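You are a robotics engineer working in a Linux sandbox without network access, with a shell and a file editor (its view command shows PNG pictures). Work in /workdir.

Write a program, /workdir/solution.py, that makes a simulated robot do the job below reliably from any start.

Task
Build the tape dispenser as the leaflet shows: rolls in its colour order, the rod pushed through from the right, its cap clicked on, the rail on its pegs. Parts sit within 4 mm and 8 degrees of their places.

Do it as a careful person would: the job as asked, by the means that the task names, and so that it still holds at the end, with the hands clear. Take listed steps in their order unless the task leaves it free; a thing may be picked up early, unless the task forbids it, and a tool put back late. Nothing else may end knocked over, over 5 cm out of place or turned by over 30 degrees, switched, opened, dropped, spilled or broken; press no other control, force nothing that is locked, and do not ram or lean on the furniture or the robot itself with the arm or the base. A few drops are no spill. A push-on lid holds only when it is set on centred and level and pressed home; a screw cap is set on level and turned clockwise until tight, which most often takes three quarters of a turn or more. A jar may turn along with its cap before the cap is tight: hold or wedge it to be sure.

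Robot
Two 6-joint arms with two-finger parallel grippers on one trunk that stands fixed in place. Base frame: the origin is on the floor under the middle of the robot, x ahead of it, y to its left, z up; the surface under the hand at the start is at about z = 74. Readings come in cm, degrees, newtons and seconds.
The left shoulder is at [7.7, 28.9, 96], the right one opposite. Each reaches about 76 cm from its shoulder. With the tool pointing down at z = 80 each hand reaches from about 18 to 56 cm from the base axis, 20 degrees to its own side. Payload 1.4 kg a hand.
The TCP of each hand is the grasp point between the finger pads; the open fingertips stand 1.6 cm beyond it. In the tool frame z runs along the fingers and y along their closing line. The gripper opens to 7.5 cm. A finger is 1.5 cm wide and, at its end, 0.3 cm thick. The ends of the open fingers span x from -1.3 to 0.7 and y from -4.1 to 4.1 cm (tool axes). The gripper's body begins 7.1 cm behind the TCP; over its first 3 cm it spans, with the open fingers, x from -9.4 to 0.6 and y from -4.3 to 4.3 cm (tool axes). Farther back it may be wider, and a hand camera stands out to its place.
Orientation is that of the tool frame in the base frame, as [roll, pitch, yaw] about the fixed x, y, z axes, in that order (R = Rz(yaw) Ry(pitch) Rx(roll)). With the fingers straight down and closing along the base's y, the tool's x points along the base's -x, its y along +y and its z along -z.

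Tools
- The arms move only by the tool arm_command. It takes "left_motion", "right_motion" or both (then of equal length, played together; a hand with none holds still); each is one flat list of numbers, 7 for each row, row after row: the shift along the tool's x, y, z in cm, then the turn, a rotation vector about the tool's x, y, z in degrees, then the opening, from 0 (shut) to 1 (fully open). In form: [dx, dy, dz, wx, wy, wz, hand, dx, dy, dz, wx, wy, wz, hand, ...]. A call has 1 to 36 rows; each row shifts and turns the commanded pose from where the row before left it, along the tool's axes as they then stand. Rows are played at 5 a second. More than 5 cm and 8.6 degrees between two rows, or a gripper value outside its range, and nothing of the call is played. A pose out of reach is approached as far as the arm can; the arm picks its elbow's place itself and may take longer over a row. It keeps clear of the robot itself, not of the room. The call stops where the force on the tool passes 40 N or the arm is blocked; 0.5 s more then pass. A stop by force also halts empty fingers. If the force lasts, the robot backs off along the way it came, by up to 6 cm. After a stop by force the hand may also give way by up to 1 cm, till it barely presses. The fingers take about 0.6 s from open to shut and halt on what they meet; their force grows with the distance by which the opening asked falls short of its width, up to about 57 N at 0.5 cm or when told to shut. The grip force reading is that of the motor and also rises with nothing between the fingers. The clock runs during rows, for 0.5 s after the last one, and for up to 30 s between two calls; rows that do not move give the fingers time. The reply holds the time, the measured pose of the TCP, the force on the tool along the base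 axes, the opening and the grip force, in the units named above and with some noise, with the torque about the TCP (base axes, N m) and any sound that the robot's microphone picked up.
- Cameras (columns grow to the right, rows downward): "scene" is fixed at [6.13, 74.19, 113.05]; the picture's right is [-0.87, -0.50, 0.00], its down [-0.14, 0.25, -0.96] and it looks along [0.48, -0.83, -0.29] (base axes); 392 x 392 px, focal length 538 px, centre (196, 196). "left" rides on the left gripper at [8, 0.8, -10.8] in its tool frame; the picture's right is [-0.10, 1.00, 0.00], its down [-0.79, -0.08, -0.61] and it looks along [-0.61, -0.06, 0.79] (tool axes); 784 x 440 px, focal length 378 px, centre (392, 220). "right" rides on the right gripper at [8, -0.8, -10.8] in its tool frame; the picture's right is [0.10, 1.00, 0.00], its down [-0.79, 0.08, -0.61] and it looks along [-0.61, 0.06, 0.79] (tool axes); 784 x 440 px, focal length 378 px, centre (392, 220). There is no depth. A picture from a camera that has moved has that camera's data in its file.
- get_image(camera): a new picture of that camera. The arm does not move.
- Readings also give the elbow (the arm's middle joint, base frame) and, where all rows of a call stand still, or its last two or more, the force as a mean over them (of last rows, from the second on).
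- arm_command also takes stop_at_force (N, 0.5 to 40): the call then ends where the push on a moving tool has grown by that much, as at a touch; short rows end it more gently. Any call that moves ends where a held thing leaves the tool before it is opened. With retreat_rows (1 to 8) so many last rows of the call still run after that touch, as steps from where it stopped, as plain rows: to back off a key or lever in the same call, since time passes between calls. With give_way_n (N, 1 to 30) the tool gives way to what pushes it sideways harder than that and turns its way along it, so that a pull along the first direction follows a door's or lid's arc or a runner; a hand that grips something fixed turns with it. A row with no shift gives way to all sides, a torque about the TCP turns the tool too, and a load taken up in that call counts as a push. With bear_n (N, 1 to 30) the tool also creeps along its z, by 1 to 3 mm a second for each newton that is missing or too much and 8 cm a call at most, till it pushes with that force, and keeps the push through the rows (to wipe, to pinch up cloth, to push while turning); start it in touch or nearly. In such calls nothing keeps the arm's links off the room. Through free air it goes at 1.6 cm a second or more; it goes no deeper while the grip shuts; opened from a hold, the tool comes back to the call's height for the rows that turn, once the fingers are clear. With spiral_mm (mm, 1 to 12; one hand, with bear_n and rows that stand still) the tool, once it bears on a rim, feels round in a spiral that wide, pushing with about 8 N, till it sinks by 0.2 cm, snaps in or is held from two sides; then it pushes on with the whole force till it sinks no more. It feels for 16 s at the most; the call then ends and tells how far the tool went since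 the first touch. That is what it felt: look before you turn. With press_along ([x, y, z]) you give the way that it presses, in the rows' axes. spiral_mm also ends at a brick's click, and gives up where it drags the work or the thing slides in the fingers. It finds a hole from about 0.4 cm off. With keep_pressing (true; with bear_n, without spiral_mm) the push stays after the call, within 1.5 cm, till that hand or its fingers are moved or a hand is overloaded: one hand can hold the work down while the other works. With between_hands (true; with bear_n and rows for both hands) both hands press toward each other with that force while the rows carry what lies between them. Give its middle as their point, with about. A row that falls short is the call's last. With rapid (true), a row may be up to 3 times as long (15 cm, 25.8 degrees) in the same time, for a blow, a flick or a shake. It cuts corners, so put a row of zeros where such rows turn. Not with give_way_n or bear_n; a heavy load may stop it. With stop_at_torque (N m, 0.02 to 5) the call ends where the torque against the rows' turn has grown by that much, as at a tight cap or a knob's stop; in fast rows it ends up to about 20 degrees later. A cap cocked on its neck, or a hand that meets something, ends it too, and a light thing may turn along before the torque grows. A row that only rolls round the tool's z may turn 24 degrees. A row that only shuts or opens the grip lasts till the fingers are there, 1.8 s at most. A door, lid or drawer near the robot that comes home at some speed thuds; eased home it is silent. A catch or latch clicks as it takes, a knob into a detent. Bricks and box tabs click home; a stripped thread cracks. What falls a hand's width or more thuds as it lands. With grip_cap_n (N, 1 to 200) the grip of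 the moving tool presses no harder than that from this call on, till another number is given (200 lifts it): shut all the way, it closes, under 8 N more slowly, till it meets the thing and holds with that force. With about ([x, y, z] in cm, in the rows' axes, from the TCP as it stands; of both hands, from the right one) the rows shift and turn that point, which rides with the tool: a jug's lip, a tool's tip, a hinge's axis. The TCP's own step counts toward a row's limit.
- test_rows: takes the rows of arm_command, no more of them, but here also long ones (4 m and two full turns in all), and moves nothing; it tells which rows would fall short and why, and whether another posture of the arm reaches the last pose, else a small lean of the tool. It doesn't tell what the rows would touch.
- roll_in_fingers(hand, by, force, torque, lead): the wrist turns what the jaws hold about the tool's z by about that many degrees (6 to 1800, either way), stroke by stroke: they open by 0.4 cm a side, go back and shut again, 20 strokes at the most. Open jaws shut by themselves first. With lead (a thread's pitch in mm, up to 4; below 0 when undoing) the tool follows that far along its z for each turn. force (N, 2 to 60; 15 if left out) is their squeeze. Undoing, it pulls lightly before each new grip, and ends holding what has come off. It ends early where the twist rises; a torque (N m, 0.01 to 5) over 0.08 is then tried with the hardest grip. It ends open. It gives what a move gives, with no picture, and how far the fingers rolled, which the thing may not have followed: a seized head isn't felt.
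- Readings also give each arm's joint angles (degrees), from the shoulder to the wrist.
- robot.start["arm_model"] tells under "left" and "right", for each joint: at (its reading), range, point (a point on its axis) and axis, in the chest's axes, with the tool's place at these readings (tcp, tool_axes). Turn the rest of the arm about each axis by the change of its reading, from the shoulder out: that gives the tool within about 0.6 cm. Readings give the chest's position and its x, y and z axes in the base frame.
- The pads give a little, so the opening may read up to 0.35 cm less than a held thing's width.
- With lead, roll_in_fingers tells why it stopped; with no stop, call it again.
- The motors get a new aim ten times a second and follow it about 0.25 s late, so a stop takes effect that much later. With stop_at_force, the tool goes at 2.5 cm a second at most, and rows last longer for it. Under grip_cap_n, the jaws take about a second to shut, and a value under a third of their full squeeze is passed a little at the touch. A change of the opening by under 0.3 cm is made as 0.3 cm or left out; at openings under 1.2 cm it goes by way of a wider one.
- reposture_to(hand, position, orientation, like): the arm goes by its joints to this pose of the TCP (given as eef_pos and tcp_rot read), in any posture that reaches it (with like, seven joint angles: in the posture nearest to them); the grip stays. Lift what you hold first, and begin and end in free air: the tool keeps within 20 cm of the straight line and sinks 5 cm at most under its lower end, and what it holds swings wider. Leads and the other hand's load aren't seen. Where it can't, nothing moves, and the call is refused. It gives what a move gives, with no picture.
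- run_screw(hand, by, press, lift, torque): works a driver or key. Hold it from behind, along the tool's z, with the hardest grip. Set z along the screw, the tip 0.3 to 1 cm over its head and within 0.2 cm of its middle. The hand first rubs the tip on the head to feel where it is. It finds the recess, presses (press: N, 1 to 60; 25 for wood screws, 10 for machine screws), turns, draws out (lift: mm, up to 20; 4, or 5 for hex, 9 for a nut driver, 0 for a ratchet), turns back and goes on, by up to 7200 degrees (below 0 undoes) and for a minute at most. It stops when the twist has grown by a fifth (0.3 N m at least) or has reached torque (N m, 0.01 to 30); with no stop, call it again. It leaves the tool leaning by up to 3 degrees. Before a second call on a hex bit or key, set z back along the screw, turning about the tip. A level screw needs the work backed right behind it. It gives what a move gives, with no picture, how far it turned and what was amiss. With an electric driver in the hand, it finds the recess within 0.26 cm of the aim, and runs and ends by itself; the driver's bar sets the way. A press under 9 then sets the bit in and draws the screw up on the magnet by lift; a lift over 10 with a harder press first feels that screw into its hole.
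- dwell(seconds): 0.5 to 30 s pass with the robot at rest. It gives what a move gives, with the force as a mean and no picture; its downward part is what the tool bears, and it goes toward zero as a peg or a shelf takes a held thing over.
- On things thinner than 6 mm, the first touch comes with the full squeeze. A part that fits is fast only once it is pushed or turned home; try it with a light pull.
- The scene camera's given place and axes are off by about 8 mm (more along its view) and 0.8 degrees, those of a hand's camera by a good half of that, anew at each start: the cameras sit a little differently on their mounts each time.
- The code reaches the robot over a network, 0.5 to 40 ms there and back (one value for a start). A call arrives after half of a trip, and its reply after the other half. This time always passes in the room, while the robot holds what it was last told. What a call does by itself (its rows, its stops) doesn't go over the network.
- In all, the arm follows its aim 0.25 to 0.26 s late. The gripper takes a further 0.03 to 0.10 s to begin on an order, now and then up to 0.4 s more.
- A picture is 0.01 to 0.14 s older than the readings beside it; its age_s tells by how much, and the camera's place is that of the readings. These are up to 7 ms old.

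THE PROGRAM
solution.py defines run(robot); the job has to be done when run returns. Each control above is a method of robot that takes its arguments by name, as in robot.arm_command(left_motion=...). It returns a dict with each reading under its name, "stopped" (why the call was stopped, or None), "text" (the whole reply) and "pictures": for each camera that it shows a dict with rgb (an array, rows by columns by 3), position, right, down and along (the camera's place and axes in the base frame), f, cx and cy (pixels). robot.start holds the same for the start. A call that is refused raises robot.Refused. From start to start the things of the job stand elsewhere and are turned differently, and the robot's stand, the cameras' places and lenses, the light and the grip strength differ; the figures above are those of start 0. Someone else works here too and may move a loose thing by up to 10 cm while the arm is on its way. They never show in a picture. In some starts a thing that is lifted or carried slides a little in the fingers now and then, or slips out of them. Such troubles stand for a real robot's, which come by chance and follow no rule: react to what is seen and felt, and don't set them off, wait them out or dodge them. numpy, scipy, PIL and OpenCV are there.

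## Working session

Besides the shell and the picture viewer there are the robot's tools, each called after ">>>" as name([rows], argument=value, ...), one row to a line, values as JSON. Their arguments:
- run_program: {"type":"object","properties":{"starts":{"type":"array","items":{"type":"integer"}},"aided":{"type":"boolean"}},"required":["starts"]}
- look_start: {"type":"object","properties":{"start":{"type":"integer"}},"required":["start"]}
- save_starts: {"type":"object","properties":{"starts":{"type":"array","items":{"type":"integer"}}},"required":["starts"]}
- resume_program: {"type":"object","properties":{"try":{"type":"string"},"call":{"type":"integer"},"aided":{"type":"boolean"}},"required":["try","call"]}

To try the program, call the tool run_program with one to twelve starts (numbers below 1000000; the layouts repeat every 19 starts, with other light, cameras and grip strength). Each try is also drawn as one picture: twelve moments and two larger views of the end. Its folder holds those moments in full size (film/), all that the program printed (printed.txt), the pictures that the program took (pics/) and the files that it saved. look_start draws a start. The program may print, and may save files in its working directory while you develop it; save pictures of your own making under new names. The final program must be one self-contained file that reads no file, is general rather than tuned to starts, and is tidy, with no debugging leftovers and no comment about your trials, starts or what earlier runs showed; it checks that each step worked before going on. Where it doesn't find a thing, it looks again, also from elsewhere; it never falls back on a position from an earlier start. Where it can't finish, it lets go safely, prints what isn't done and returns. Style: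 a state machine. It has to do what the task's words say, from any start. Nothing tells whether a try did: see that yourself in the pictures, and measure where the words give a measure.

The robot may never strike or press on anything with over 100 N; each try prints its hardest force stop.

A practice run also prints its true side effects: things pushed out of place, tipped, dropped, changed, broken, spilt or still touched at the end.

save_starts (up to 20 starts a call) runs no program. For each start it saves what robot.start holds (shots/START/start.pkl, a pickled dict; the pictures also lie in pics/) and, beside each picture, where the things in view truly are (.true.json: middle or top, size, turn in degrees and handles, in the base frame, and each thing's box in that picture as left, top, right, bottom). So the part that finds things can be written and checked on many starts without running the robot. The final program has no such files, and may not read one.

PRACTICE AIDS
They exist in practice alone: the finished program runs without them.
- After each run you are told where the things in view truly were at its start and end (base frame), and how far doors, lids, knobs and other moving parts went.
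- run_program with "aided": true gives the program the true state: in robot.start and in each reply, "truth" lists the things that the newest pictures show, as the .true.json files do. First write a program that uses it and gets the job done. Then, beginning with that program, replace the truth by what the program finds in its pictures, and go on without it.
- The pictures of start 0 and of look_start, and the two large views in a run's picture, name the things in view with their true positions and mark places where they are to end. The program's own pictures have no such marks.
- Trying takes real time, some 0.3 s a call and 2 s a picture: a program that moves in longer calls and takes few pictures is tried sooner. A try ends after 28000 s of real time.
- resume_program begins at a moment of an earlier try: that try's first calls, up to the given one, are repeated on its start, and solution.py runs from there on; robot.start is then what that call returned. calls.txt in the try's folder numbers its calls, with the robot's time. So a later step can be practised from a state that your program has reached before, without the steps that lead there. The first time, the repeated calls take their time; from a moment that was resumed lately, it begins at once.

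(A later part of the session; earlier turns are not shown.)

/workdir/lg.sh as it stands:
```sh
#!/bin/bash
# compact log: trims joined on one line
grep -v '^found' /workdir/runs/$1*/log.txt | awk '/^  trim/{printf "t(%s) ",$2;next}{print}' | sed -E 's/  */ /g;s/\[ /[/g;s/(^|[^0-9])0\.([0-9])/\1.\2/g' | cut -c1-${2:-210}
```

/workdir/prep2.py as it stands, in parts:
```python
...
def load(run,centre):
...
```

>>> run_program(starts=[100,101,102,103,104,105,106,107,108,109,110,111])

```text
start 100: the program ran to its end; ended at 1123 s after 624 calls; force stops 0; side effects: none; picture: runs/078_start100/film.png
truly, at the start (base frame, cm): dispenser base middle [49.4, 2.8, 76.8], turned -178.0 degrees; divider middle [49.0, 33.1, 78.5], turned -89.0 degrees; divider middle [49.1, 29.1, 78.5], turned -89.0 degrees; divider middle [49.2, 25.1, 78.5], turned -89.0 degrees; divider middle [49.2, 21.1, 78.5], turned -89.0 degrees; divider middle [49.3, 17.1, 78.5], turned -89.0 degrees; divider middle [49.4, 13.1, 78.5], turned -89.0 degrees; washi tape middle [36.8, -32.9, 77.2], turned -175.0 degrees; washi tape middle [37.0, -44.1, 77.2], turned -175.0 degrees; washi tape middle [36.6, -21.7, 77.2], turned -175.0 degrees; washi tape middle [36.9, -38.5, 77.2], turned -175.0 degrees; washi tape middle [36.7, -27.3, 77.2], turned -175.0 degrees; dispenser rod middle [54.8, -32.0, 76.2], turned -94.0 degrees; front rail middle [32.9, -9.7, 76.3], turned -89.0 degrees; end cap middle [36.3, 16.8, 76.2], turned -89.0 degrees; blue project board middle [41.7, -5.6, 75.1], turned -89.0 degrees
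truly, at the end (base frame, cm): dispenser base middle [30.6, 2.9, 76.8], turned -93.0 degrees; divider middle [32.3, 11.3, 80.0], turned 87.0 degrees; divider middle [32.1, 7.9, 80.0], turned -93.0 degrees; divider middle [31.9, 4.6, 80.0], turned -93.0 degrees; divider middle [31.7, 1.1, 80.0], turned -93.0 degrees; divider middle [31.5, -2.2, 80.0], turned -93.0 degrees; divider middle [31.3, -5.6, 80.0], turned -93.0 degrees; washi tape middle [32.1, 9.8, 79.8], turned -3.0 degrees; washi tape middle [32.0, 6.4, 79.8], turned 177.0 degrees; washi tape middle [31.7, 3.1, 79.8], turned 177.0 degrees; washi tape middle [31.6, -0.4, 79.8], turned 177.0 degrees; washi tape middle [31.4, -3.7, 79.8], turned -3.0 degrees; dispenser rod middle [31.9, 2.4, 79.8], turned -3.0 degrees; front rail middle [26.9, 3.1, 79.0], turned -93.0 degrees; end cap middle [32.5, 12.6, 79.8], turned -3.0 degrees; blue project board middle [41.8, -5.5, 75.1], turned -89.0 degrees
set_rail: the left arm was stopped on its way: fell short
The dispenser is built.

start 101: the program ran to its end; ended at 991 s after 573 calls; force stops 0; side effects: none; picture: runs/078_start101/film.png
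truly, at the start (base frame, cm): dispenser base middle [37.6, 14.1, 76.8], turned -144.0 degrees; divider middle [41.3, 46.6, 78.5], turned -90.0 degrees; divider middle [41.3, 42.6, 78.5], turned -90.0 degrees; divider middle [41.3, 38.6, 78.5], turned -90.0 degrees; divider middle [41.2, 34.6, 78.5], turned -90.0 degrees; divider middle [41.2, 30.6, 78.5], turned -90.0 degrees; divider middle [41.2, 26.6, 78.5], turned -90.0 degrees; washi tape middle [27.3, -19.0, 77.2], turned -178.0 degrees; washi tape middle [27.2, -30.2, 77.2], turned -178.0 degrees; washi tape middle [27.4, -7.8, 77.2], turned -178.0 degrees; washi tape middle [27.3, -24.6, 77.2], turned -178.0 degrees; washi tape middle [27.4, -13.4, 77.2], turned -178.0 degrees; dispenser rod middle [45.3, -18.6, 76.2], turned -93.0 degrees; front rail middle [22.9, 21.3, 76.3], turned -99.0 degrees; end cap middle [28.2, 30.7, 76.2], turned -90.0 degrees; blue project board middle [33.0, 8.2, 75.1], turned -90.0 degrees
truly, at the end (base frame, cm): dispenser base middle [38.0, 1.7, 76.8], turned -94.0 degrees; divider middle [39.8, 10.0, 80.0], turned 86.0 degrees; divider middle [39.6, 6.6, 80.0], turned 86.0 degrees; divider middle [39.4, 3.3, 80.0], turned 85.0 degrees; divider middle [39.2, -0.1, 80.0], turned 86.0 degrees; divider middle [38.9, -3.5, 80.0], turned -94.0 degrees; divider middle [38.6, -6.9, 80.0], turned -94.0 degrees; washi tape middle [39.8, 8.1, 79.8], turned -4.0 degrees; washi tape middle [39.5, 5.0, 79.8], turned -4.0 degrees; washi tape middle [39.3, 1.8, 79.8], turned 176.0 degrees; washi tape middle [39.0, -1.6, 79.8], turned 176.0 degrees; washi tape middle [38.7, -5.0, 79.8], turned 176.0 degrees; dispenser rod middle [39.3, 1.1, 79.8], turned 176.0 degrees; front rail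 middle [34.5, 1.9, 79.0], turned -95.0 degrees; end cap middle [40.0, 11.3, 79.8], turned 177.0 degrees; folded teal t-shirt middle [49.6, -53.2, 77.1], turned -89.0 degrees
The dispenser is built.

start 102: the program ran to its end; ended at 927 s after 552 calls; force stops 0; side effects: none; picture: runs/078_start102/film.png
truly, at the start (base frame, cm): dispenser base middle [38.0, -2.9, 76.8], turned -90.0 degrees; divider middle [40.5, 34.1, 78.5], turned -90.0 degrees; divider middle [40.5, 30.1, 78.5], turned -90.0 degrees; divider middle [40.6, 26.1, 78.5], turned -90.0 degrees; divider middle [40.6, 22.1, 78.5], turned -90.0 degrees; divider middle [40.6, 18.1, 78.5], turned -90.0 degrees; divider middle [40.6, 14.1, 78.5], turned -90.0 degrees; washi tape middle [27.4, -31.7, 77.2], turned -180.0 degrees; washi tape middle [27.4, -42.9, 77.2], turned -180.0 degrees; washi tape middle [27.3, -20.5, 77.2], turned -180.0 degrees; washi tape middle [27.4, -37.3, 77.2], turned -180.0 degrees; washi tape middle [27.3, -26.1, 77.2], turned -180.0 degrees; dispenser rod middle [45.4, -31.1, 76.2], turned -91.0 degrees; front rail middle [29.2, -2.7, 76.3], turned 92.0 degrees; end cap middle [27.6, 18.0, 76.2], turned -90.0 degrees; blue project board middle [32.7, -4.5, 75.1], turned -90.0 degrees
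truly, at the end (base frame, cm): dispenser base middle [30.3, 2.2, 76.8], turned -94.0 degrees; divider middle [32.2, 10.6, 80.0], turned 86.0 degrees; divider middle [31.9, 7.2, 80.0], turned -94.0 degrees; divider middle [31.7, 3.8, 80.0], turned -94.0 degrees; divider middle [31.5, 0.5, 80.0], turned -94.0 degrees; divider middle [31.2, -3.0, 80.0], turned -94.0 degrees; divider middle [30.9, -6.4, 80.0], turned -94.0 degrees; washi tape middle [32.1, 9.1, 79.8], turned -4.0 degrees; washi tape middle [31.8, 5.6, 79.8], turned -4.0 degrees; washi tape middle [31.6, 2.3, 79.8], turned -4.0 degrees; washi tape middle [31.3, -1.1, 79.8], turned -4.0 degrees; washi tape middle [31.1, -4.5, 79.8], turned -4.0 degrees; dispenser rod middle [31.6, 1.7, 79.8], turned -4.0 degrees; front rail middle [26.7, 2.5, 79.0], turned 86.0 degrees; end cap middle [32.4, 11.9, 79.8], turned -4.0 degrees; blue project board middle [32.7, -4.4, 75.1], turned -90.0 degrees
The dispenser is built.

start 103: the program ran to its end; ended at 1142 s after 640 calls; force stops 0; side effects: none; picture: runs/078_start103/film.png
truly, at the start (base frame, cm): dispenser base middle [34.9, 4.6, 76.8], turned 97.0 degrees; divider middle [39.3, 38.8, 78.5], turned -88.0 degrees; divider middle [39.4, 34.8, 78.5], turned -88.0 degrees; divider middle [39.5, 30.8, 78.5], turned -88.0 degrees; divider middle [39.6, 26.8, 78.5], turned -88.0 degrees; divider middle [39.7, 22.8, 78.5], turned -88.0 degrees; divider middle [39.8, 18.8, 78.5], turned -88.0 degrees; washi tape middle [27.5, -27.2, 77.2], turned -177.0 degrees; washi tape middle [27.8, -38.4, 77.2], turned -177.0 degrees; washi tape middle [27.2, -16.0, 77.2], turned -177.0 degrees; washi tape middle [27.7, -32.8, 77.2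], turned -177.0 degrees; washi tape middle [27.4, -21.6, 77.2], turned -177.0 degrees; dispenser rod middle [45.5, -26.2, 76.2], turned -90.0 degrees; front rail middle [21.7, 11.1, 76.3], turned 61.0 degrees; end cap middle [26.7, 22.5, 76.2], turned -88.0 degrees; blue project board middle [32.3, 0.1, 75.1], turned -88.0 degrees
truly, at the end (base frame, cm): dispenser base middle [33.8, 2.8, 76.8], turned -93.0 degrees; divider middle [35.4, 11.2, 80.0], turned 87.0 degrees; divider middle [35.2, 7.8, 80.0], turned 88.0 degrees; divider middle [35.1, 4.4, 80.0], turned -93.0 degrees; divider middle [34.9, 1.0, 80.0], turned -93.0 degrees; divider middle [34.7, -2.4, 80.0], turned -92.0 degrees; divider middle [34.6, -5.8, 80.0], turned -93.0 degrees; washi tape middle [35.3, 9.6, 79.8], turned 177.0 degrees; washi tape middle [35.1, 6.3, 79.8], turned -3.0 degrees; washi tape middle [35.0, 2.9, 79.8], turned -3.0 degrees; washi tape middle [34.8, -0.5, 79.8], turned 177.0 degrees; washi tape middle [34.6, -3.9, 79.8], turned 177.0 degrees; dispenser rod middle [35.1, 2.4, 79.8], turned -3.0 degrees; front rail middle [30.1, 2.9, 79.0], turned 87.0 degrees; end cap middle [35.6, 12.6, 79.8], turned -3.0 degrees; folded teal t-shirt middle [49.6, -63.2, 77.1], turned -89.0 degrees
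set_roll: the right arm was stopped on its way: stopped in row 14 (right hand): the held thing left the tool; the commanded pose is now the measured one
set_rail: the right arm was stopped on its way: stopped in row 8 (right hand): the held thing left the tool; the commanded pose is now the measured one
The dispenser is built.

start 104: the program ran to its end; ended at 935 s after 549 calls; force stops 0; side effects: none; picture: runs/078_start104/film.png
truly, at the start (base frame, cm): dispenser base middle [44.4, 1.4, 76.8], turned -131.0 degrees; divider middle [45.8, 38.8, 78.5], turned -89.0 degrees; divider middle [45.8, 34.8, 78.5], turned -89.0 degrees; divider middle [45.9, 30.8, 78.5], turned -89.0 degrees; divider middle [45.9, 26.8, 78.5], turned -89.0 degrees; divider middle [45.9, 22.8, 78.5], turned -89.0 degrees; divider middle [46.0, 18.8, 78.5], turned -89.0 degrees; washi tape middle [32.9, -27.0, 77.2], turned -180.0 degrees; washi tape middle [33.0, -38.2, 77.2], turned -180.0 degrees; washi tape middle [32.8, -15.8, 77.2], turned -180.0 degrees; washi tape middle [33.0, -32.6, 77.2], turned -180.0 degrees; washi tape middle [32.9, -21.4, 77.2], turned -180.0 degrees; dispenser rod middle [50.9, -26.3, 76.2], turned -93.0 degrees; front rail middle [27.4, 3.7, 76.3], turned 122.0 degrees; end cap middle [32.9, 22.7, 76.2], turned -89.0 degrees; blue project board middle [38.2, 0.3, 75.1], turned -89.0 degrees
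truly, at the end (base frame, cm): dispenser base middle [32.5, 2.7, 76.8], turned -94.0 degrees; divider middle [34.3, 11.1, 80.0], turned 86.0 degrees; divider middle [34.1, 7.8, 80.0], turned 86.0 degrees; divider middle [33.9, 4.4, 80.0], turned 86.0 degrees; divider middle [33.6, 0.9, 80.0], turned -94.0 degrees; divider middle [33.4, -2.4, 80.0], turned -93.0 degrees; divider middle [33.2, -5.8, 80.0], turned -94.0 degrees; washi tape middle [34.2, 9.5, 79.8], turned 176.0 degrees; washi tape middle [34.0, 6.2, 79.8], turned 176.0 degrees; washi tape middle [33.7, 2.9, 79.8], turned -4.0 degrees; washi tape middle [33.5, -0.6, 79.8], turned 176.0 degrees; washi tape middle [33.3, -3.9, 79.8], turned -4.0 degrees; dispenser rod middle [33.8, 2.2, 79.8], turned -4.0 degrees; front rail middle [28.9, 2.9, 79.0], turned 86.0 degrees; end cap middle [34.5, 12.4, 79.8], turned -4.0 degrees; folded teal t-shirt middle [54.5, -58.2, 77.1], turned -89.0 degrees
The dispenser is built.

start 105: the program ran to its end; ended at 925 s after 520 calls; force stops 0; side effects: none; picture: runs/078_start105/film.png
truly, at the start (base frame, cm): dispenser base middle [47.5, 2.9, 76.8], turned 99.0 degrees; divider middle [44.1, 39.9, 78.5], turned -90.0 degrees; divider middle [44.1, 35.9, 78.5], turned -90.0 degrees; divider middle [44.1, 31.9, 78.5], turned -90.0 degrees; divider middle [44.1, 27.9, 78.5], turned -90.0 degrees; divider middle [44.1, 23.9, 78.5], turned -90.0 degrees; divider middle [44.1, 19.9, 78.5], turned -90.0 degrees; washi tape middle [30.7, -25.9, 77.2], turned 179.0 degrees; washi tape middle [30.7, -37.1, 77.2], turned 179.0 degrees; washi tape middle [30.7, -14.7, 77.2], turned 179.0 degrees; washi tape middle [30.7, -31.5, 77.2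], turned 179.0 degrees; washi tape middle [30.7, -20.3, 77.2], turned 179.0 degrees; dispenser rod middle [48.7, -25.3, 76.2], turned -98.0 degrees; front rail middle [29.7, -7.5, 76.3], turned -11.0 degrees; end cap middle [31.1, 23.8, 76.2], turned -90.0 degrees; blue project board middle [36.1, 1.3, 75.1], turned -90.0 degrees
truly, at the end (base frame, cm): dispenser base middle [32.3, 2.6, 76.8], turned -93.0 degrees; divider middle [33.9, 11.0, 80.0], turned 87.0 degrees; divider middle [33.8, 7.6, 80.0], turned 87.0 degrees; divider middle [33.6, 4.2, 80.0], turned -93.0 degrees; divider middle [33.4, 0.8, 80.0], turned -93.0 degrees; divider middle [33.3, -2.6, 80.0], turned -93.0 degrees; divider middle [33.1, -5.9, 80.0], turned -93.0 degrees; washi tape middle [33.9, 9.5, 79.8], turned 177.0 degrees; washi tape middle [33.7, 6.1, 79.8], turned 177.0 degrees; washi tape middle [33.6, 2.7, 79.8], turned -3.0 degrees; washi tape middle [33.3, -0.8, 79.8], turned -3.0 degrees; washi tape middle [33.2, -4.1, 79.8], turned 177.0 degrees; dispenser rod middle [33.6, 2.2, 79.8], turned -3.0 degrees; front rail middle [28.7, 2.8, 79.0], turned -93.0 degrees; end cap middle [34.1, 12.5, 79.8], turned -3.0 degrees; folded teal t-shirt middle [54.5, -58.2, 77.1], turned -89.0 degrees
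The dispenser is built.

start 106: the program ran to its end; ended at 953 s after 567 calls; force stops 0; side effects: none; picture: runs/078_start106/film.png
truly, at the start (base frame, cm): dispenser base middle [38.6, 6.0, 76.8], turned -90.0 degrees; divider middle [41.3, 43.0, 78.5], turned -90.0 degrees; divider middle [41.3, 39.0, 78.5], turned -90.0 degrees; divider middle [41.3, 35.0, 78.5], turned -90.0 degrees; divider middle [41.3, 31.0, 78.5], turned -90.0 degrees; divider middle [41.3, 27.0, 78.5], turned -90.0 degrees; divider middle [41.3, 23.0, 78.5], turned -90.0 degrees; washi tape middle [27.7, -22.7, 77.2], turned -180.0 degrees; washi tape middle [27.7, -33.9, 77.2], turned -180.0 degrees; washi tape middle [27.8, -11.5, 77.2], turned -180.0 degrees; washi tape middle [27.7, -28.3, 77.2], turned -180.0 degrees; washi tape middle [27.8, -17.1, 77.2], turned -180.0 degrees; dispenser rod middle [45.7, -22.2, 76.2], turned -91.0 degrees; front rail middle [23.0, 17.5, 76.3], turned -81.0 degrees; end cap middle [28.3, 27.0, 76.2], turned -90.0 degrees; blue project board middle [33.3, 4.5, 75.1], turned -90.0 degrees
truly, at the end (base frame, cm): dispenser base middle [32.9, 3.4, 76.8], turned -95.0 degrees; divider middle [34.9, 11.8, 80.0], turned 85.0 degrees; divider middle [34.6, 8.4, 80.0], turned 85.0 degrees; divider middle [34.3, 5.0, 80.0], turned 85.0 degrees; divider middle [34.0, 1.6, 80.0], turned -95.0 degrees; divider middle [33.8, -1.7, 80.0], turned -95.0 degrees; divider middle [33.5, -5.1, 80.0], turned -95.0 degrees; washi tape middle [34.7, 9.9, 79.8], turned 175.0 degrees; washi tape middle [34.4, 6.8, 79.8], turned 175.0 degrees; washi tape middle [34.2, 3.5, 79.8], turned -5.0 degrees; washi tape middle [33.9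, 0.1, 79.8], turned 175.0 degrees; washi tape middle [33.6, -3.3, 79.8], turned 175.0 degrees; dispenser rod middle [34.3, 2.9, 79.8], turned -5.0 degrees; front rail middle [29.3, 3.7, 79.0], turned -95.0 degrees; end cap middle [35.1, 13.1, 79.8], turned -4.0 degrees; folded teal t-shirt middle [49.5, -53.2, 77.1], turned -89.0 degrees
The dispenser is built.

start 107: the program ran to its end; ended at 965 s after 576 calls; force stops 0; side effects: none; picture: runs/078_start107/film.png
truly, at the start (base frame, cm): dispenser base middle [37.3, 4.8, 76.8], turned -23.0 degrees; divider middle [40.2, 38.1, 78.5], turned -90.0 degrees; divider middle [40.2, 34.1, 78.5], turned -90.0 degrees; divider middle [40.2, 30.1, 78.5], turned -90.0 degrees; divider middle [40.2, 26.1, 78.5], turned -90.0 degrees; divider middle [40.3, 22.1, 78.5], turned -90.0 degrees; divider middle [40.3, 18.1, 78.5], turned -90.0 degrees; washi tape middle [27.1, -27.7, 77.2], turned -178.0 degrees; washi tape middle [27.1, -38.9, 77.2], turned -178.0 degrees; washi tape middle [27.0, -16.5, 77.2], turned -178.0 degrees; washi tape middle [27.1, -33.3, 77.2], turned -178.0 degrees; washi tape middle [27.0, -22.1, 77.2], turned -178.0 degrees; dispenser rod middle [45.1, -27.1, 76.2], turned -93.0 degrees; front rail middle [21.4, -5.8, 76.3], turned -97.0 degrees; blue project board middle [32.4, -0.5, 75.1], turned -90.0 degrees; tape dispenser leaflet middle [64.2, -1.7, 87.3], turned -93.0 degrees
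truly, at the end (base frame, cm): dispenser base middle [32.7, 3.8, 76.8], turned -93.0 degrees; divider middle [34.4, 12.3, 80.0], turned 87.0 degrees; divider middle [34.2, 8.9, 80.0], turned -93.0 degrees; divider middle [34.0, 5.4, 80.0], turned -93.0 degrees; divider middle [33.8, 2.1, 80.0], turned -93.0 degrees; divider middle [33.6, -1.3, 80.0], turned -93.0 degrees; divider middle [33.4, -4.7, 80.0], turned -93.0 degrees; washi tape middle [34.2, 10.4, 79.8], turned -3.0 degrees; washi tape middle [34.1, 7.4, 79.8], turned -3.0 degrees; washi tape middle [33.9, 3.8, 79.8], turned -3.0 degrees; washi tape middle [33.7, 0.5, 79.8], turned 177.0 degrees; washi tape middle [33.5, -2.8, 79.8], turned 177.0 degrees; dispenser rod middle [34.0, 3.4, 79.8], turned -3.0 degrees; front rail middle [29.0, 4.0, 79.0], turned -93.0 degrees; end cap middle [34.6, 13.6, 79.8], turned -3.0 degrees; folded teal t-shirt middle [49.6, -63.2, 77.1], turned -89.0 degrees
The dispenser is built.

start 108: the program ran to its end; ended at 1033 s after 595 calls; force stops 0; side effects: none; picture: runs/078_start108/film.png
truly, at the start (base frame, cm): dispenser base middle [34.2, 10.3, 76.8], turned 125.0 degrees; divider middle [38.5, 48.8, 78.5], turned -90.0 degrees; divider middle [38.6, 44.8, 78.5], turned -90.0 degrees; divider middle [38.6, 40.8, 78.5], turned -90.0 degrees; divider middle [38.6, 36.8, 78.5], turned -90.0 degrees; divider middle [38.6, 32.8, 78.5], turned -90.0 degrees; divider middle [38.6, 28.8, 78.5], turned -90.0 degrees; washi tape middle [25.1, -16.9, 77.2], turned 179.0 degrees; washi tape middle [25.1, -28.1, 77.2], turned 179.0 degrees; washi tape middle [25.1, -5.7, 77.2], turned 179.0 degrees; washi tape middle [25.1, -22.5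, 77.2], turned 179.0 degrees; washi tape middle [25.1, -11.3, 77.2], turned 179.0 degrees; dispenser rod middle [43.1, -16.4, 76.2], turned -92.0 degrees; front rail middle [22.1, 11.8, 76.3], turned -90.0 degrees; end cap middle [25.6, 32.8, 76.2], turned -90.0 degrees; blue project board middle [30.6, 10.3, 75.1], turned -90.0 degrees
truly, at the end (base frame, cm): dispenser base middle [35.9, 2.6, 76.8], turned -95.0 degrees; divider middle [37.8, 10.9, 80.0], turned 85.0 degrees; divider middle [37.5, 7.5, 80.0], turned 85.0 degrees; divider middle [37.3, 4.2, 80.0], turned 85.0 degrees; divider middle [37.0, 0.8, 80.0], turned 85.0 degrees; divider middle [36.7, -2.6, 80.0], turned -95.0 degrees; divider middle [36.4, -6.0, 80.0], turned -95.0 degrees; washi tape middle [37.7, 9.0, 79.8], turned -5.0 degrees; washi tape middle [37.4, 5.9, 79.8], turned -5.0 degrees; washi tape middle [37.1, 2.7, 79.8], turned -5.0 degrees; washi tape middle [36.8, -0.7, 79.8], turned -5.0 degrees; washi tape middle [36.5, -4.1, 79.8], turned -5.0 degrees; dispenser rod middle [37.2, 2.0, 79.8], turned -5.0 degrees; front rail middle [32.3, 2.9, 79.0], turned -95.0 degrees; end cap middle [38.0, 12.2, 79.8], turned 175.0 degrees; folded teal t-shirt middle [49.6, -48.2, 77.1], turned -89.0 degrees
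The dispenser is built.

start 109: the program ran to its end; ended at 911 s after 548 calls; force stops 0; side effects: none; picture: runs/078_start109/film.png
truly, at the start (base frame, cm): dispenser base middle [43.4, -3.4, 76.8], turned 103.0 degrees; divider middle [40.6, 30.1, 78.5], turned -90.0 degrees; divider middle [40.6, 26.1, 78.5], turned -90.0 degrees; divider middle [40.6, 22.1, 78.5], turned -90.0 degrees; divider middle [40.6, 18.1, 78.5], turned -90.0 degrees; divider middle [40.6, 14.1, 78.5], turned -90.0 degrees; divider middle [40.6, 10.1, 78.5], turned -90.0 degrees; washi tape middle [27.1, -35.6, 77.2], turned -178.0 degrees; washi tape middle [27.1, -46.8, 77.2], turned -178.0 degrees; washi tape middle [27.1, -24.4, 77.2], turned -178.0 degrees; washi tape middle [27.1, -41.2, 77.2], turned -178.0 degrees; washi tape middle [27.1, -30.0, 77.2], turned -178.0 degrees; dispenser rod middle [45.1, -35.1, 76.2], turned -98.0 degrees; front rail middle [24.5, -2.9, 76.3], turned 66.0 degrees; end cap middle [27.6, 14.1, 76.2], turned -90.0 degrees; blue project board middle [32.6, -8.4, 75.1], turned -90.0 degrees
truly, at the end (base frame, cm): dispenser base middle [29.8, 0.5, 76.8], turned -94.0 degrees; divider middle [31.7, 8.9, 80.0], turned -95.0 degrees; divider middle [31.5, 5.5, 80.0], turned -94.0 degrees; divider middle [31.2, 2.2, 80.0], turned -94.0 degrees; divider middle [31.0, -1.2, 80.0], turned -95.0 degrees; divider middle [30.7, -4.6, 80.0], turned -94.0 degrees; divider middle [30.3, -8.1, 80.0], turned -94.0 degrees; washi tape middle [31.6, 7.4, 79.8], turned -4.0 degrees; washi tape middle [31.3, 4.0, 79.8], turned -4.0 degrees; washi tape middle [31.0, 0.7, 79.8], turned -4.0 degrees; washi tape middle [30.8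, -2.8, 79.8], turned -4.0 degrees; washi tape middle [30.5, -6.1, 79.8], turned -4.0 degrees; dispenser rod middle [31.1, 0.0, 79.8], turned -5.0 degrees; front rail middle [26.2, 0.8, 79.0], turned 85.0 degrees; end cap middle [32.0, 10.2, 79.8], turned -5.0 degrees; blue project board middle [32.6, -8.3, 75.1], turned -90.0 degrees
The dispenser is built.

start 110: the program ran to its end; ended at 162 s after 73 calls; force stops 0; side effects: tape base is still touched; picture: runs/078_start110/film.png
truly, at the start (base frame, cm): dispenser base middle [37.6, 13.8, 76.8], turned 99.0 degrees; divider middle [40.2, 51.6, 78.5], turned -90.0 degrees; divider middle [40.2, 47.6, 78.5], turned -90.0 degrees; divider middle [40.2, 43.6, 78.5], turned -90.0 degrees; divider middle [40.2, 39.6, 78.5], turned -90.0 degrees; divider middle [40.2, 35.6, 78.5], turned -90.0 degrees; divider middle [40.2, 31.6, 78.5], turned -90.0 degrees; washi tape middle [26.8, -14.1, 77.2], turned 179.0 degrees; washi tape middle [26.8, -25.3, 77.2], turned 179.0 degrees; washi tape middle [26.8, -2.9, 77.2], turned 179.0 degrees; washi tape middle [26.8, -19.7, 77.2], turned 179.0 degrees; washi tape middle [26.8, -8.5, 77.2], turned 179.0 degrees; dispenser rod middle [44.8, -13.6, 76.2], turned -93.0 degrees; front rail middle [21.2, 14.3, 76.3], turned -63.0 degrees; end cap middle [27.2, 35.6, 76.2], turned -90.0 degrees; blue project board middle [32.2, 13.1, 75.1], turned -90.0 degrees
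truly, at the end (base frame, cm): dispenser base middle [35.8, -3.1, 77.2], turned -95.0 degrees; divider middle [44.9, 39.8, 78.5], turned -82.0 degrees; divider middle [45.5, 35.8, 78.5], turned -82.0 degrees; divider middle [46.0, 32.0, 78.5], turned -82.0 degrees; divider middle [46.5, 28.4, 78.5], turned -82.0 degrees; divider middle [47.2, 23.9, 78.5], turned -82.0 degrees; divider middle [47.7, 20.0, 78.5], turned -82.0 degrees; washi tape middle [40.8, -26.8, 77.2], turned -172.0 degrees; washi tape middle [42.4, -37.9, 77.2], turned -172.0 degrees; washi tape middle [39.2, -15.7, 77.2], turned -172.0 degrees; washi tape middle [41.6, -32.3, 77.2], turned -172.0 degrees; washi tape middle [40.0, -21.2, 77.2], turned -172.0 degrees; dispenser rod middle [58.6, -23.7, 76.2], turned -172.0 degrees; front rail middle [28.3, -1.7, 76.3], turned -83.0 degrees; end cap middle [34.3, 22.5, 76.2], turned -21.0 degrees; blue project board middle [42.4, 0.9, 75.1], turned -82.0 degrees
place_base: row 1 steps farther than a row can; nothing moved
recover: row 1 steps farther than a row can; nothing moved
recover: row 1 steps farther than a row can; nothing moved
recover: row 1 steps farther than a row can; nothing moved
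recover: row 1 steps farther than a row can; nothing moved
recover: row 1 steps farther than a row can; nothing moved
recover: row 1 steps farther than a row can; nothing moved
put_down: row 1 steps farther than a row can; nothing moved
lift_clear: row 1 steps farther than a row can; nothing moved
Not done: the pink roll is not built in; the yellow roll is not built in; the green roll is not built in; the blue roll is not built in; the purple roll is not built in; the rod is not built in; the cap is not built in; the divider is not built in; the rail is not built in; the rod is not home; the cap is not clicked on.

start 111: the program ran to its end; ended at 964 s after 549 calls; force stops 0; side effects: none; picture: runs/078_start111/film.png
truly, at the start (base frame, cm): dispenser base middle [39.3, 12.4, 76.8], turned -75.0 degrees; divider middle [38.9, 48.8, 78.5], turned -89.0 degrees; divider middle [39.0, 44.8, 78.5], turned -89.0 degrees; divider middle [39.1, 40.9, 78.5], turned -89.0 degrees; divider middle [39.2, 36.9, 78.5], turned -89.0 degrees; divider middle [39.3, 32.9, 78.5], turned -89.0 degrees; divider middle [39.4, 28.9, 78.5], turned -89.0 degrees; washi tape middle [27.1, -17.2, 77.2], turned -179.0 degrees; washi tape middle [27.4, -28.4, 77.2], turned -179.0 degrees; washi tape middle [26.8, -6.0, 77.2], turned -179.0 degrees; washi tape middle [27.2, -22.8, 77.2], turned -179.0 degrees; washi tape middle [26.9, -11.6, 77.2], turned -179.0 degrees; dispenser rod middle [45.1, -16.2, 76.2], turned -94.0 degrees; front rail middle [26.3, 6.3, 76.3], turned 97.0 degrees; end cap middle [26.3, 32.5, 76.2], turned -89.0 degrees; blue project board middle [31.9, 10.2, 75.1], turned -89.0 degrees
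truly, at the end (base frame, cm): dispenser base middle [36.8, 3.4, 76.8], turned -93.0 degrees; divider middle [38.4, 11.8, 80.0], turned 87.0 degrees; divider middle [38.3, 8.5, 80.0], turned 87.0 degrees; divider middle [38.2, 5.0, 80.0], turned 87.0 degrees; divider middle [38.0, 1.7, 80.0], turned 87.0 degrees; divider middle [37.9, -1.7, 80.0], turned -93.0 degrees; divider middle [37.7, -5.1, 80.0], turned -93.0 degrees; washi tape middle [38.4, 10.1, 79.8], turned -3.0 degrees; washi tape middle [38.2, 6.9, 79.8], turned -3.0 degrees; washi tape middle [38.1, 3.5, 79.8], turned 177.0 degrees; washi tape middle [37.9, 0.2, 79.8], turned -3.0 degrees; washi tape middle [37.7, -3.2, 79.8], turned -3.0 degrees; dispenser rod middle [38.2, 2.9, 79.8], turned -3.0 degrees; front rail middle [33.2, 3.6, 79.0], turned 87.0 degrees; end cap middle [38.6, 13.1, 79.8], turned 178.0 degrees; folded teal t-shirt middle [49.6, -48.2, 77.1], turned -89.0 degrees
The dispenser is built.
```

```bash
cd /workdir && ./lg.sh 078_start110 190 | awk '/== read_leaflet/{p=1} p' | head -70; tail -32 runs/078_start110/calls.txt | cut -c1-150
```

```text
== read_leaflet call 28 t 63.40
look 12 right False [.04 -.03 -.03] 91.40
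leaflet 4.67 ('pink', 'yellow', 'green', 'blue', 'purple')
== place_base call 31 t 97.30
site [5.12 -9.55 0. ] 2.29 3074.90
convey base left .11 .00 4.94 [7.09 -6.53 0. ] -20.79 2.20
look 13 left True [.01 .1 -.04] 104.00
relocate base [.99 -1.23 0. 0. 0. -.39] .61 221
at grasp [-.11 -.08 .06 -.16 .09 -.27]
gripped 4.54 58.40 [-.09 -.07 -.07 -.08 .12 -.37]
lifted 4.54 [-.18 -.13 -.28 -.63 .51 -.1 ] [.2, -.3, -8.2]
down [1.43 -1.31 1.24 -3.78 -2.74 .92]
look 14 left False [.01 .1 -.04] 133.80
relocate base [1.58 -1.2 0. 0. 0. -.84] .56 211
== place_base call 49 t 133.80
site [4.26 -10.53 0. ] 2.04 37.82
convey base left .00 .00 4.94 [4.26 -10.53 0. ] -5.00 2.20
look 15 left False [.01 .1 -.04] 144.50
relocate base [-.13 -.06 0. 0. 0. -.02] .67 217
at grasp [-.03 .04 -.13 .17 -0. -.36]
gripped 4.54 58.20 [-0. -0. -.17 .06 -.07 -.38]
lifted 4.54 [-.35 -.08 -.25 -.16 .74 -.46] [6.3, -5.1, -7.3]
down [-.36 .38 .43 .69 .11 .13]
TROUBLE place_base row 1 steps farther than a row can; nothing moved
== recover call 65 t 162.30
TROUBLE recover row 1 steps farther than a row can; nothing moved
== recover call 66 t 162.30
TROUBLE recover row 1 steps farther than a row can; nothing moved
== recover call 67 t 162.30
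TROUBLE recover row 1 steps farther than a row can; nothing moved
== recover call 68 t 162.30
TROUBLE recover row 1 steps farther than a row can; nothing moved
== recover call 69 t 162.30
TROUBLE recover row 1 steps farther than a row can; nothing moved
== recover call 70 t 162.30
TROUBLE recover row 1 steps farther than a row can; nothing moved
== recover call 71 t 162.30
== end call 73 t 162.30
33 104.1 s get_image
34 106.7 s arm_command
35 108.3 s arm_command
36 109.7 s arm_command
37 111.0 s arm_command
38 112.3 s arm_command
39 120.1 s arm_command
40 121.6 s arm_command
41 124.3 s arm_command
42 125.4 s arm_command
43 126.7 s arm_command
44 128.1 s arm_command
45 129.8 s arm_command
46 130.5 s arm_command
47 131.8 s arm_command
48 133.8 s arm_command
49 133.8 s get_image
50 142.0 s arm_command
51 144.5 s arm_command
52 144.6 s get_image
53 146.8 s arm_command
54 148.4 s arm_command
55 149.8 s arm_command
56 151.1 s arm_command
57 152.4 s arm_command
58 153.4 s arm_command
59 155.5 s arm_command
60 156.8 s arm_command
61 158.1 s arm_command
62 159.4 s arm_command
63 160.8 s arm_command
64 162.3 s arm_command
```

View /workdir/runs/078_start110/film.png

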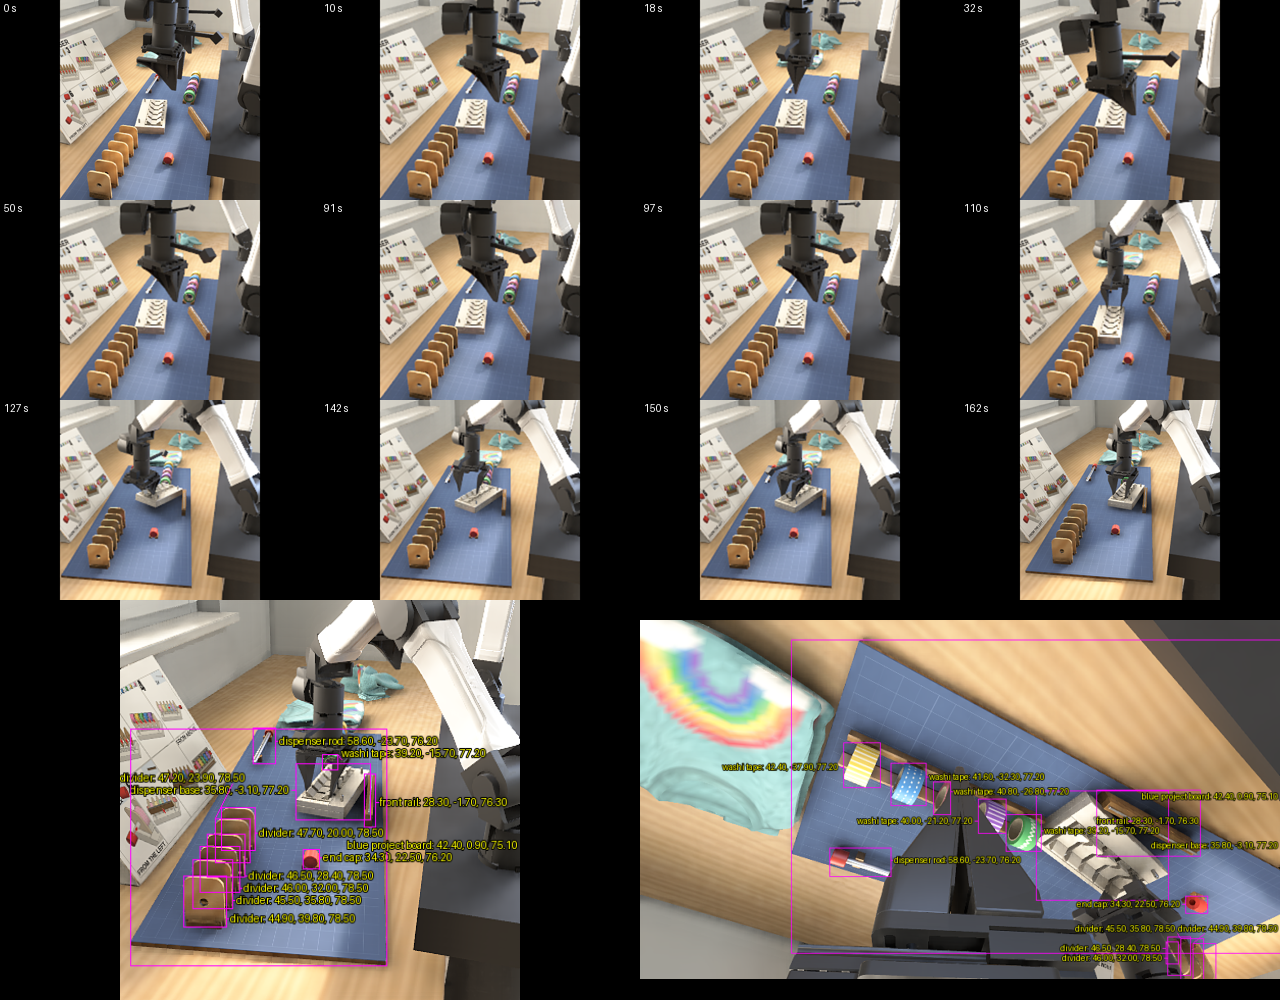

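```bash
cd /workdir && cat ov.py | head -30; python3 kv.py 078_start110 2 0.9 13 14 15 3; python3 - <<'EOF'
import pickle,numpy as np
np.set_printoptions(precision=1,suppress=True,linewidth=200)
T=pickle.load(open('runs/078_start110/trace.pkl','rb'))
for t in T:
    if 104<t['time']<170: print(t['time'],t['hand'],'lag',t['aims'][-1]-t['q'],'bias',t['bias'][:,0],'f',t['f'])
EOF
```

```text
"""ov.py RUN cols zoom part idx... : supported (green) and unsupported (magenta) edges of parts"""
from kv import *
def ov(k,names,zoom,pad=20):
    v=kview(k);S=scene(k);ims=[]
    im=cv2.resize(v.raw.astype(np.uint8),None,fx=zoom,fy=zoom,interpolation=cv2.INTER_CUBIC);allp=[]
    for part in S.parts:
        if part.pose is None or not any(n in part.name for n in names): continue
        p,n,o=part.shape.edges(v,part.pose,S.bodies([part]))
        if not len(p): continue
        uv=v.project(apply(part.pose,p));allp.append(uv)
        off,sc=edge_candidates(v,part.shape.colours,uv,n,o,4);val=(sc*np.exp(-.5*(off/1.2)**2)).max(1)
        for q,w in zip(uv,val): cv2.circle(im,(int(round((q[0]*zoom-.5)*16)),int(round((q[1]*zoom-.5)*16))),18,(0,200,0) if w>0.2 else (255,0,255),-1,cv2.LINE_AA,4)
    if allp:
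        a=np.vstack(allp);lo=np.maximum(a.min(0)-pad,0)*zoom;hi=(a.max(0)+pad)*zoom;im=im[int(lo[1]):int(hi[1]),int(lo[0]):int(hi[0])]
    return Image.fromarray(im)
if __name__=='__main__':
    K=keep(sys.argv[1]);idx=[int(a) for a in sys.argv[5:]]
    mont([ov(K[i],sys.argv[4].split(','),float(sys.argv[3])) for i in idx],'/workdir/v/a.png',int(sys.argv[2]),1,idx)
106.7 left lag [ 0.2  0.9  0.3 -0.4  0.3  0.3] bias [ 0.1  0.2  0.2 -0.4  0.1  0.2] f [1.2, -0.1, 1.6]
108.3 left lag [ 0.1  1.   0.3 -0.7 -0.2 -0.1] bias [ 0.1  0.3  0.1 -0.3 -0.1  0. ] f [-2.0, 1.2, 2.3]
109.7 left lag [ 0.1  0.8  0.3 -0.5 -0.2 -0. ] bias [ 0.1  0.3  0.1 -0.3 -0.1  0. ] f [-0.7, 0.5, 1.7]
111.0 left lag [-0.  -2.3 -1.3  2.2  0.4  0.5] bias [ 0.1  0.3  0.1 -0.3 -0.1  0. ] f [0.7, 0.6, -8.4]
112.3 left lag [ 0.  -2.5 -1.5  2.3  1.2  0.5] bias [ 0.1 -1.7 -0.6  1.4 -0.1  0. ] f [0.2, -0.3, -8.2]
120.1 left lag [  0.9  -2.   -1.2 -12.9  -6.5  11.1] bias [ 0.1 -1.7 -0.8  1.6 -0.1  0. ] f [0.5, 9.5, 0.2]
121.6 left lag [  0.8  -1.9  -1.5 -13.9  -6.7  11.5] bias [ 0.1 -1.7 -0.8  1.6 -0.1  0. ] f [0.2, 7.8, 0.3]
124.3 left lag [-0.2 -1.  -2.1 -9.9 -4.1  6.3] bias [ 0.1 -0.5 -3.2 -9.8 -6.8 10.4] f [-3.6, 4.9, -3.7]
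125.4 left lag [-0.3 -2.3 -2.  -6.1 -1.9  2.3] bias [-0.2 -0.4 -3.5 -9.5 -4.8  7. ] f [-3.1, 1.7, -5.0]
126.7 left lag [-0.7 -2.7 -1.  -4.   0.   1.2] bias [-0.3 -1.5 -2.1 -8.1 -3.6  4.8] f [2.0, -3.4, -5.6]
128.1 left lag [-0.7 -2.5 -0.7 -2.5  0.7  0.5] bias [-0.2 -1.7 -1.5 -6.9 -2.7  3.9] f [3.8, -3.9, -5.7]
129.8 left lag [-0.3 -0.4 -0.1 -4.   1.1  1.1] bias [-0.2 -2.2 -1.3 -5.7 -2.   3.1] f [0.0, -1.6, 0.2]
130.5 left lag [-0.  -0.2 -0.  -0.3  0.3  0. ] bias [-0.1  0.   0.1 -0.2  0.   0.1] f [0.3, -1.1, -1.0]
131.8 left lag [-0.1 -0.2 -0.1 -0.2  0.3  0. ] bias [-0.1  0.   0.1 -0.2  0.   0.1] f [0.1, 0.1, 0.8]
133.8 left lag [-0.  -1.5  0.3 -0.1  0.3  0.1] bias [-0.1  0.   0.1 -0.2  0.   0.1] f [0.2, 1.2, -3.0]
142.0 left lag [ 0.2  0.8 -0.1 -0.4  0.2 -0.3] bias [-0.1 -0.5  0.4 -0.7  0.   0.1] f [-5.1, 5.4, 0.1]
144.5 left lag [ 0.3  0.6  0.2 -0.4  0.2 -0.2] bias [-0.1 -0.5  0.4 -0.7  0.   0.1] f [0.4, -0.6, 0.8]
146.8 left lag [ 0.3  1.   0.5 -0.7  0.6  0.6] bias [ 0.1 -0.2  0.5 -1.2 -0.9  0.9] f [0.2, 0.5, 1.0]
148.4 left lag [ 0.2  0.7  0.6 -1.   0.2 -0.2] bias [ 0.1 -0.1  0.4 -0.5 -0.7  0.2] f [2.5, -1.1, 1.0]
149.8 left lag [ 0.2  0.7  0.6 -0.8  0.2 -0.2] bias [ 0.1 -0.1  0.4 -0.5 -0.7  0.2] f [2.8, -1.1, 1.6]
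151.1 left lag [ 0.  -2.8 -1.5  2.2 -0.8  0. ] bias [ 0.1 -0.1  0.4 -0.5 -0.7  0.2] f [-0.6, -0.5, -8.1]
152.4 left lag [-0.1 -3.8 -0.5  0.4 -0.  -0.6] bias [ 0.1 -1.8 -0.5  1.2 -0.7  0.2] f [-2.4, 2.4, -9.1]
153.4 left lag [-0.1 -3.4 -0.2 -0.2 -1.  -0.3] bias [ 0.1 -2.2 -0.3  0.5 -0.7  0.2] f [6.3, -5.1, -7.3]
155.5 left lag [ 0.9 -2.6 -0.9 -3.  -0.8  1. ] bias [ 0.1 -2.3 -0.3  0.5 -0.7  0.2] f [1.5, 2.3, -6.2]
156.8 left lag [ 1.6  0.6 -1.4 -5.3 -2.7  1. ] bias [ 0.6 -1.2  0.1 -1.6 -0.6  0.2] f [-2.3, 8.9, 0.5]
158.1 left lag [ 2.1  0.5 -1.5 -8.4 -3.8  0.6] bias [ 1.1 -1.  -1.6 -3.1 -1.9  0.5] f [-5.6, 13.2, 0.2]
159.4 left lag [ 2.4 -1.1 -0.5 -9.9 -4.5 -0.2] bias [ 1.4 -1.2 -1.7 -4.9 -2.4  0.6] f [3.4, 7.0, 0.9]
160.8 left lag [  2.6  -0.1  -1.1 -11.4  -4.9  -0.1] bias [ 1.7 -1.8 -1.8 -6.7 -2.9  0.7] f [0.1, 11.4, 1.8]
162.3 left lag [ 2.1 -0.1 -0.9 -9.5 -4.7 -0.4] bias [ 1.9 -2.7 -0.2 -8.1 -3.2  0.8] f [0.7, 8.3, 1.3]
```

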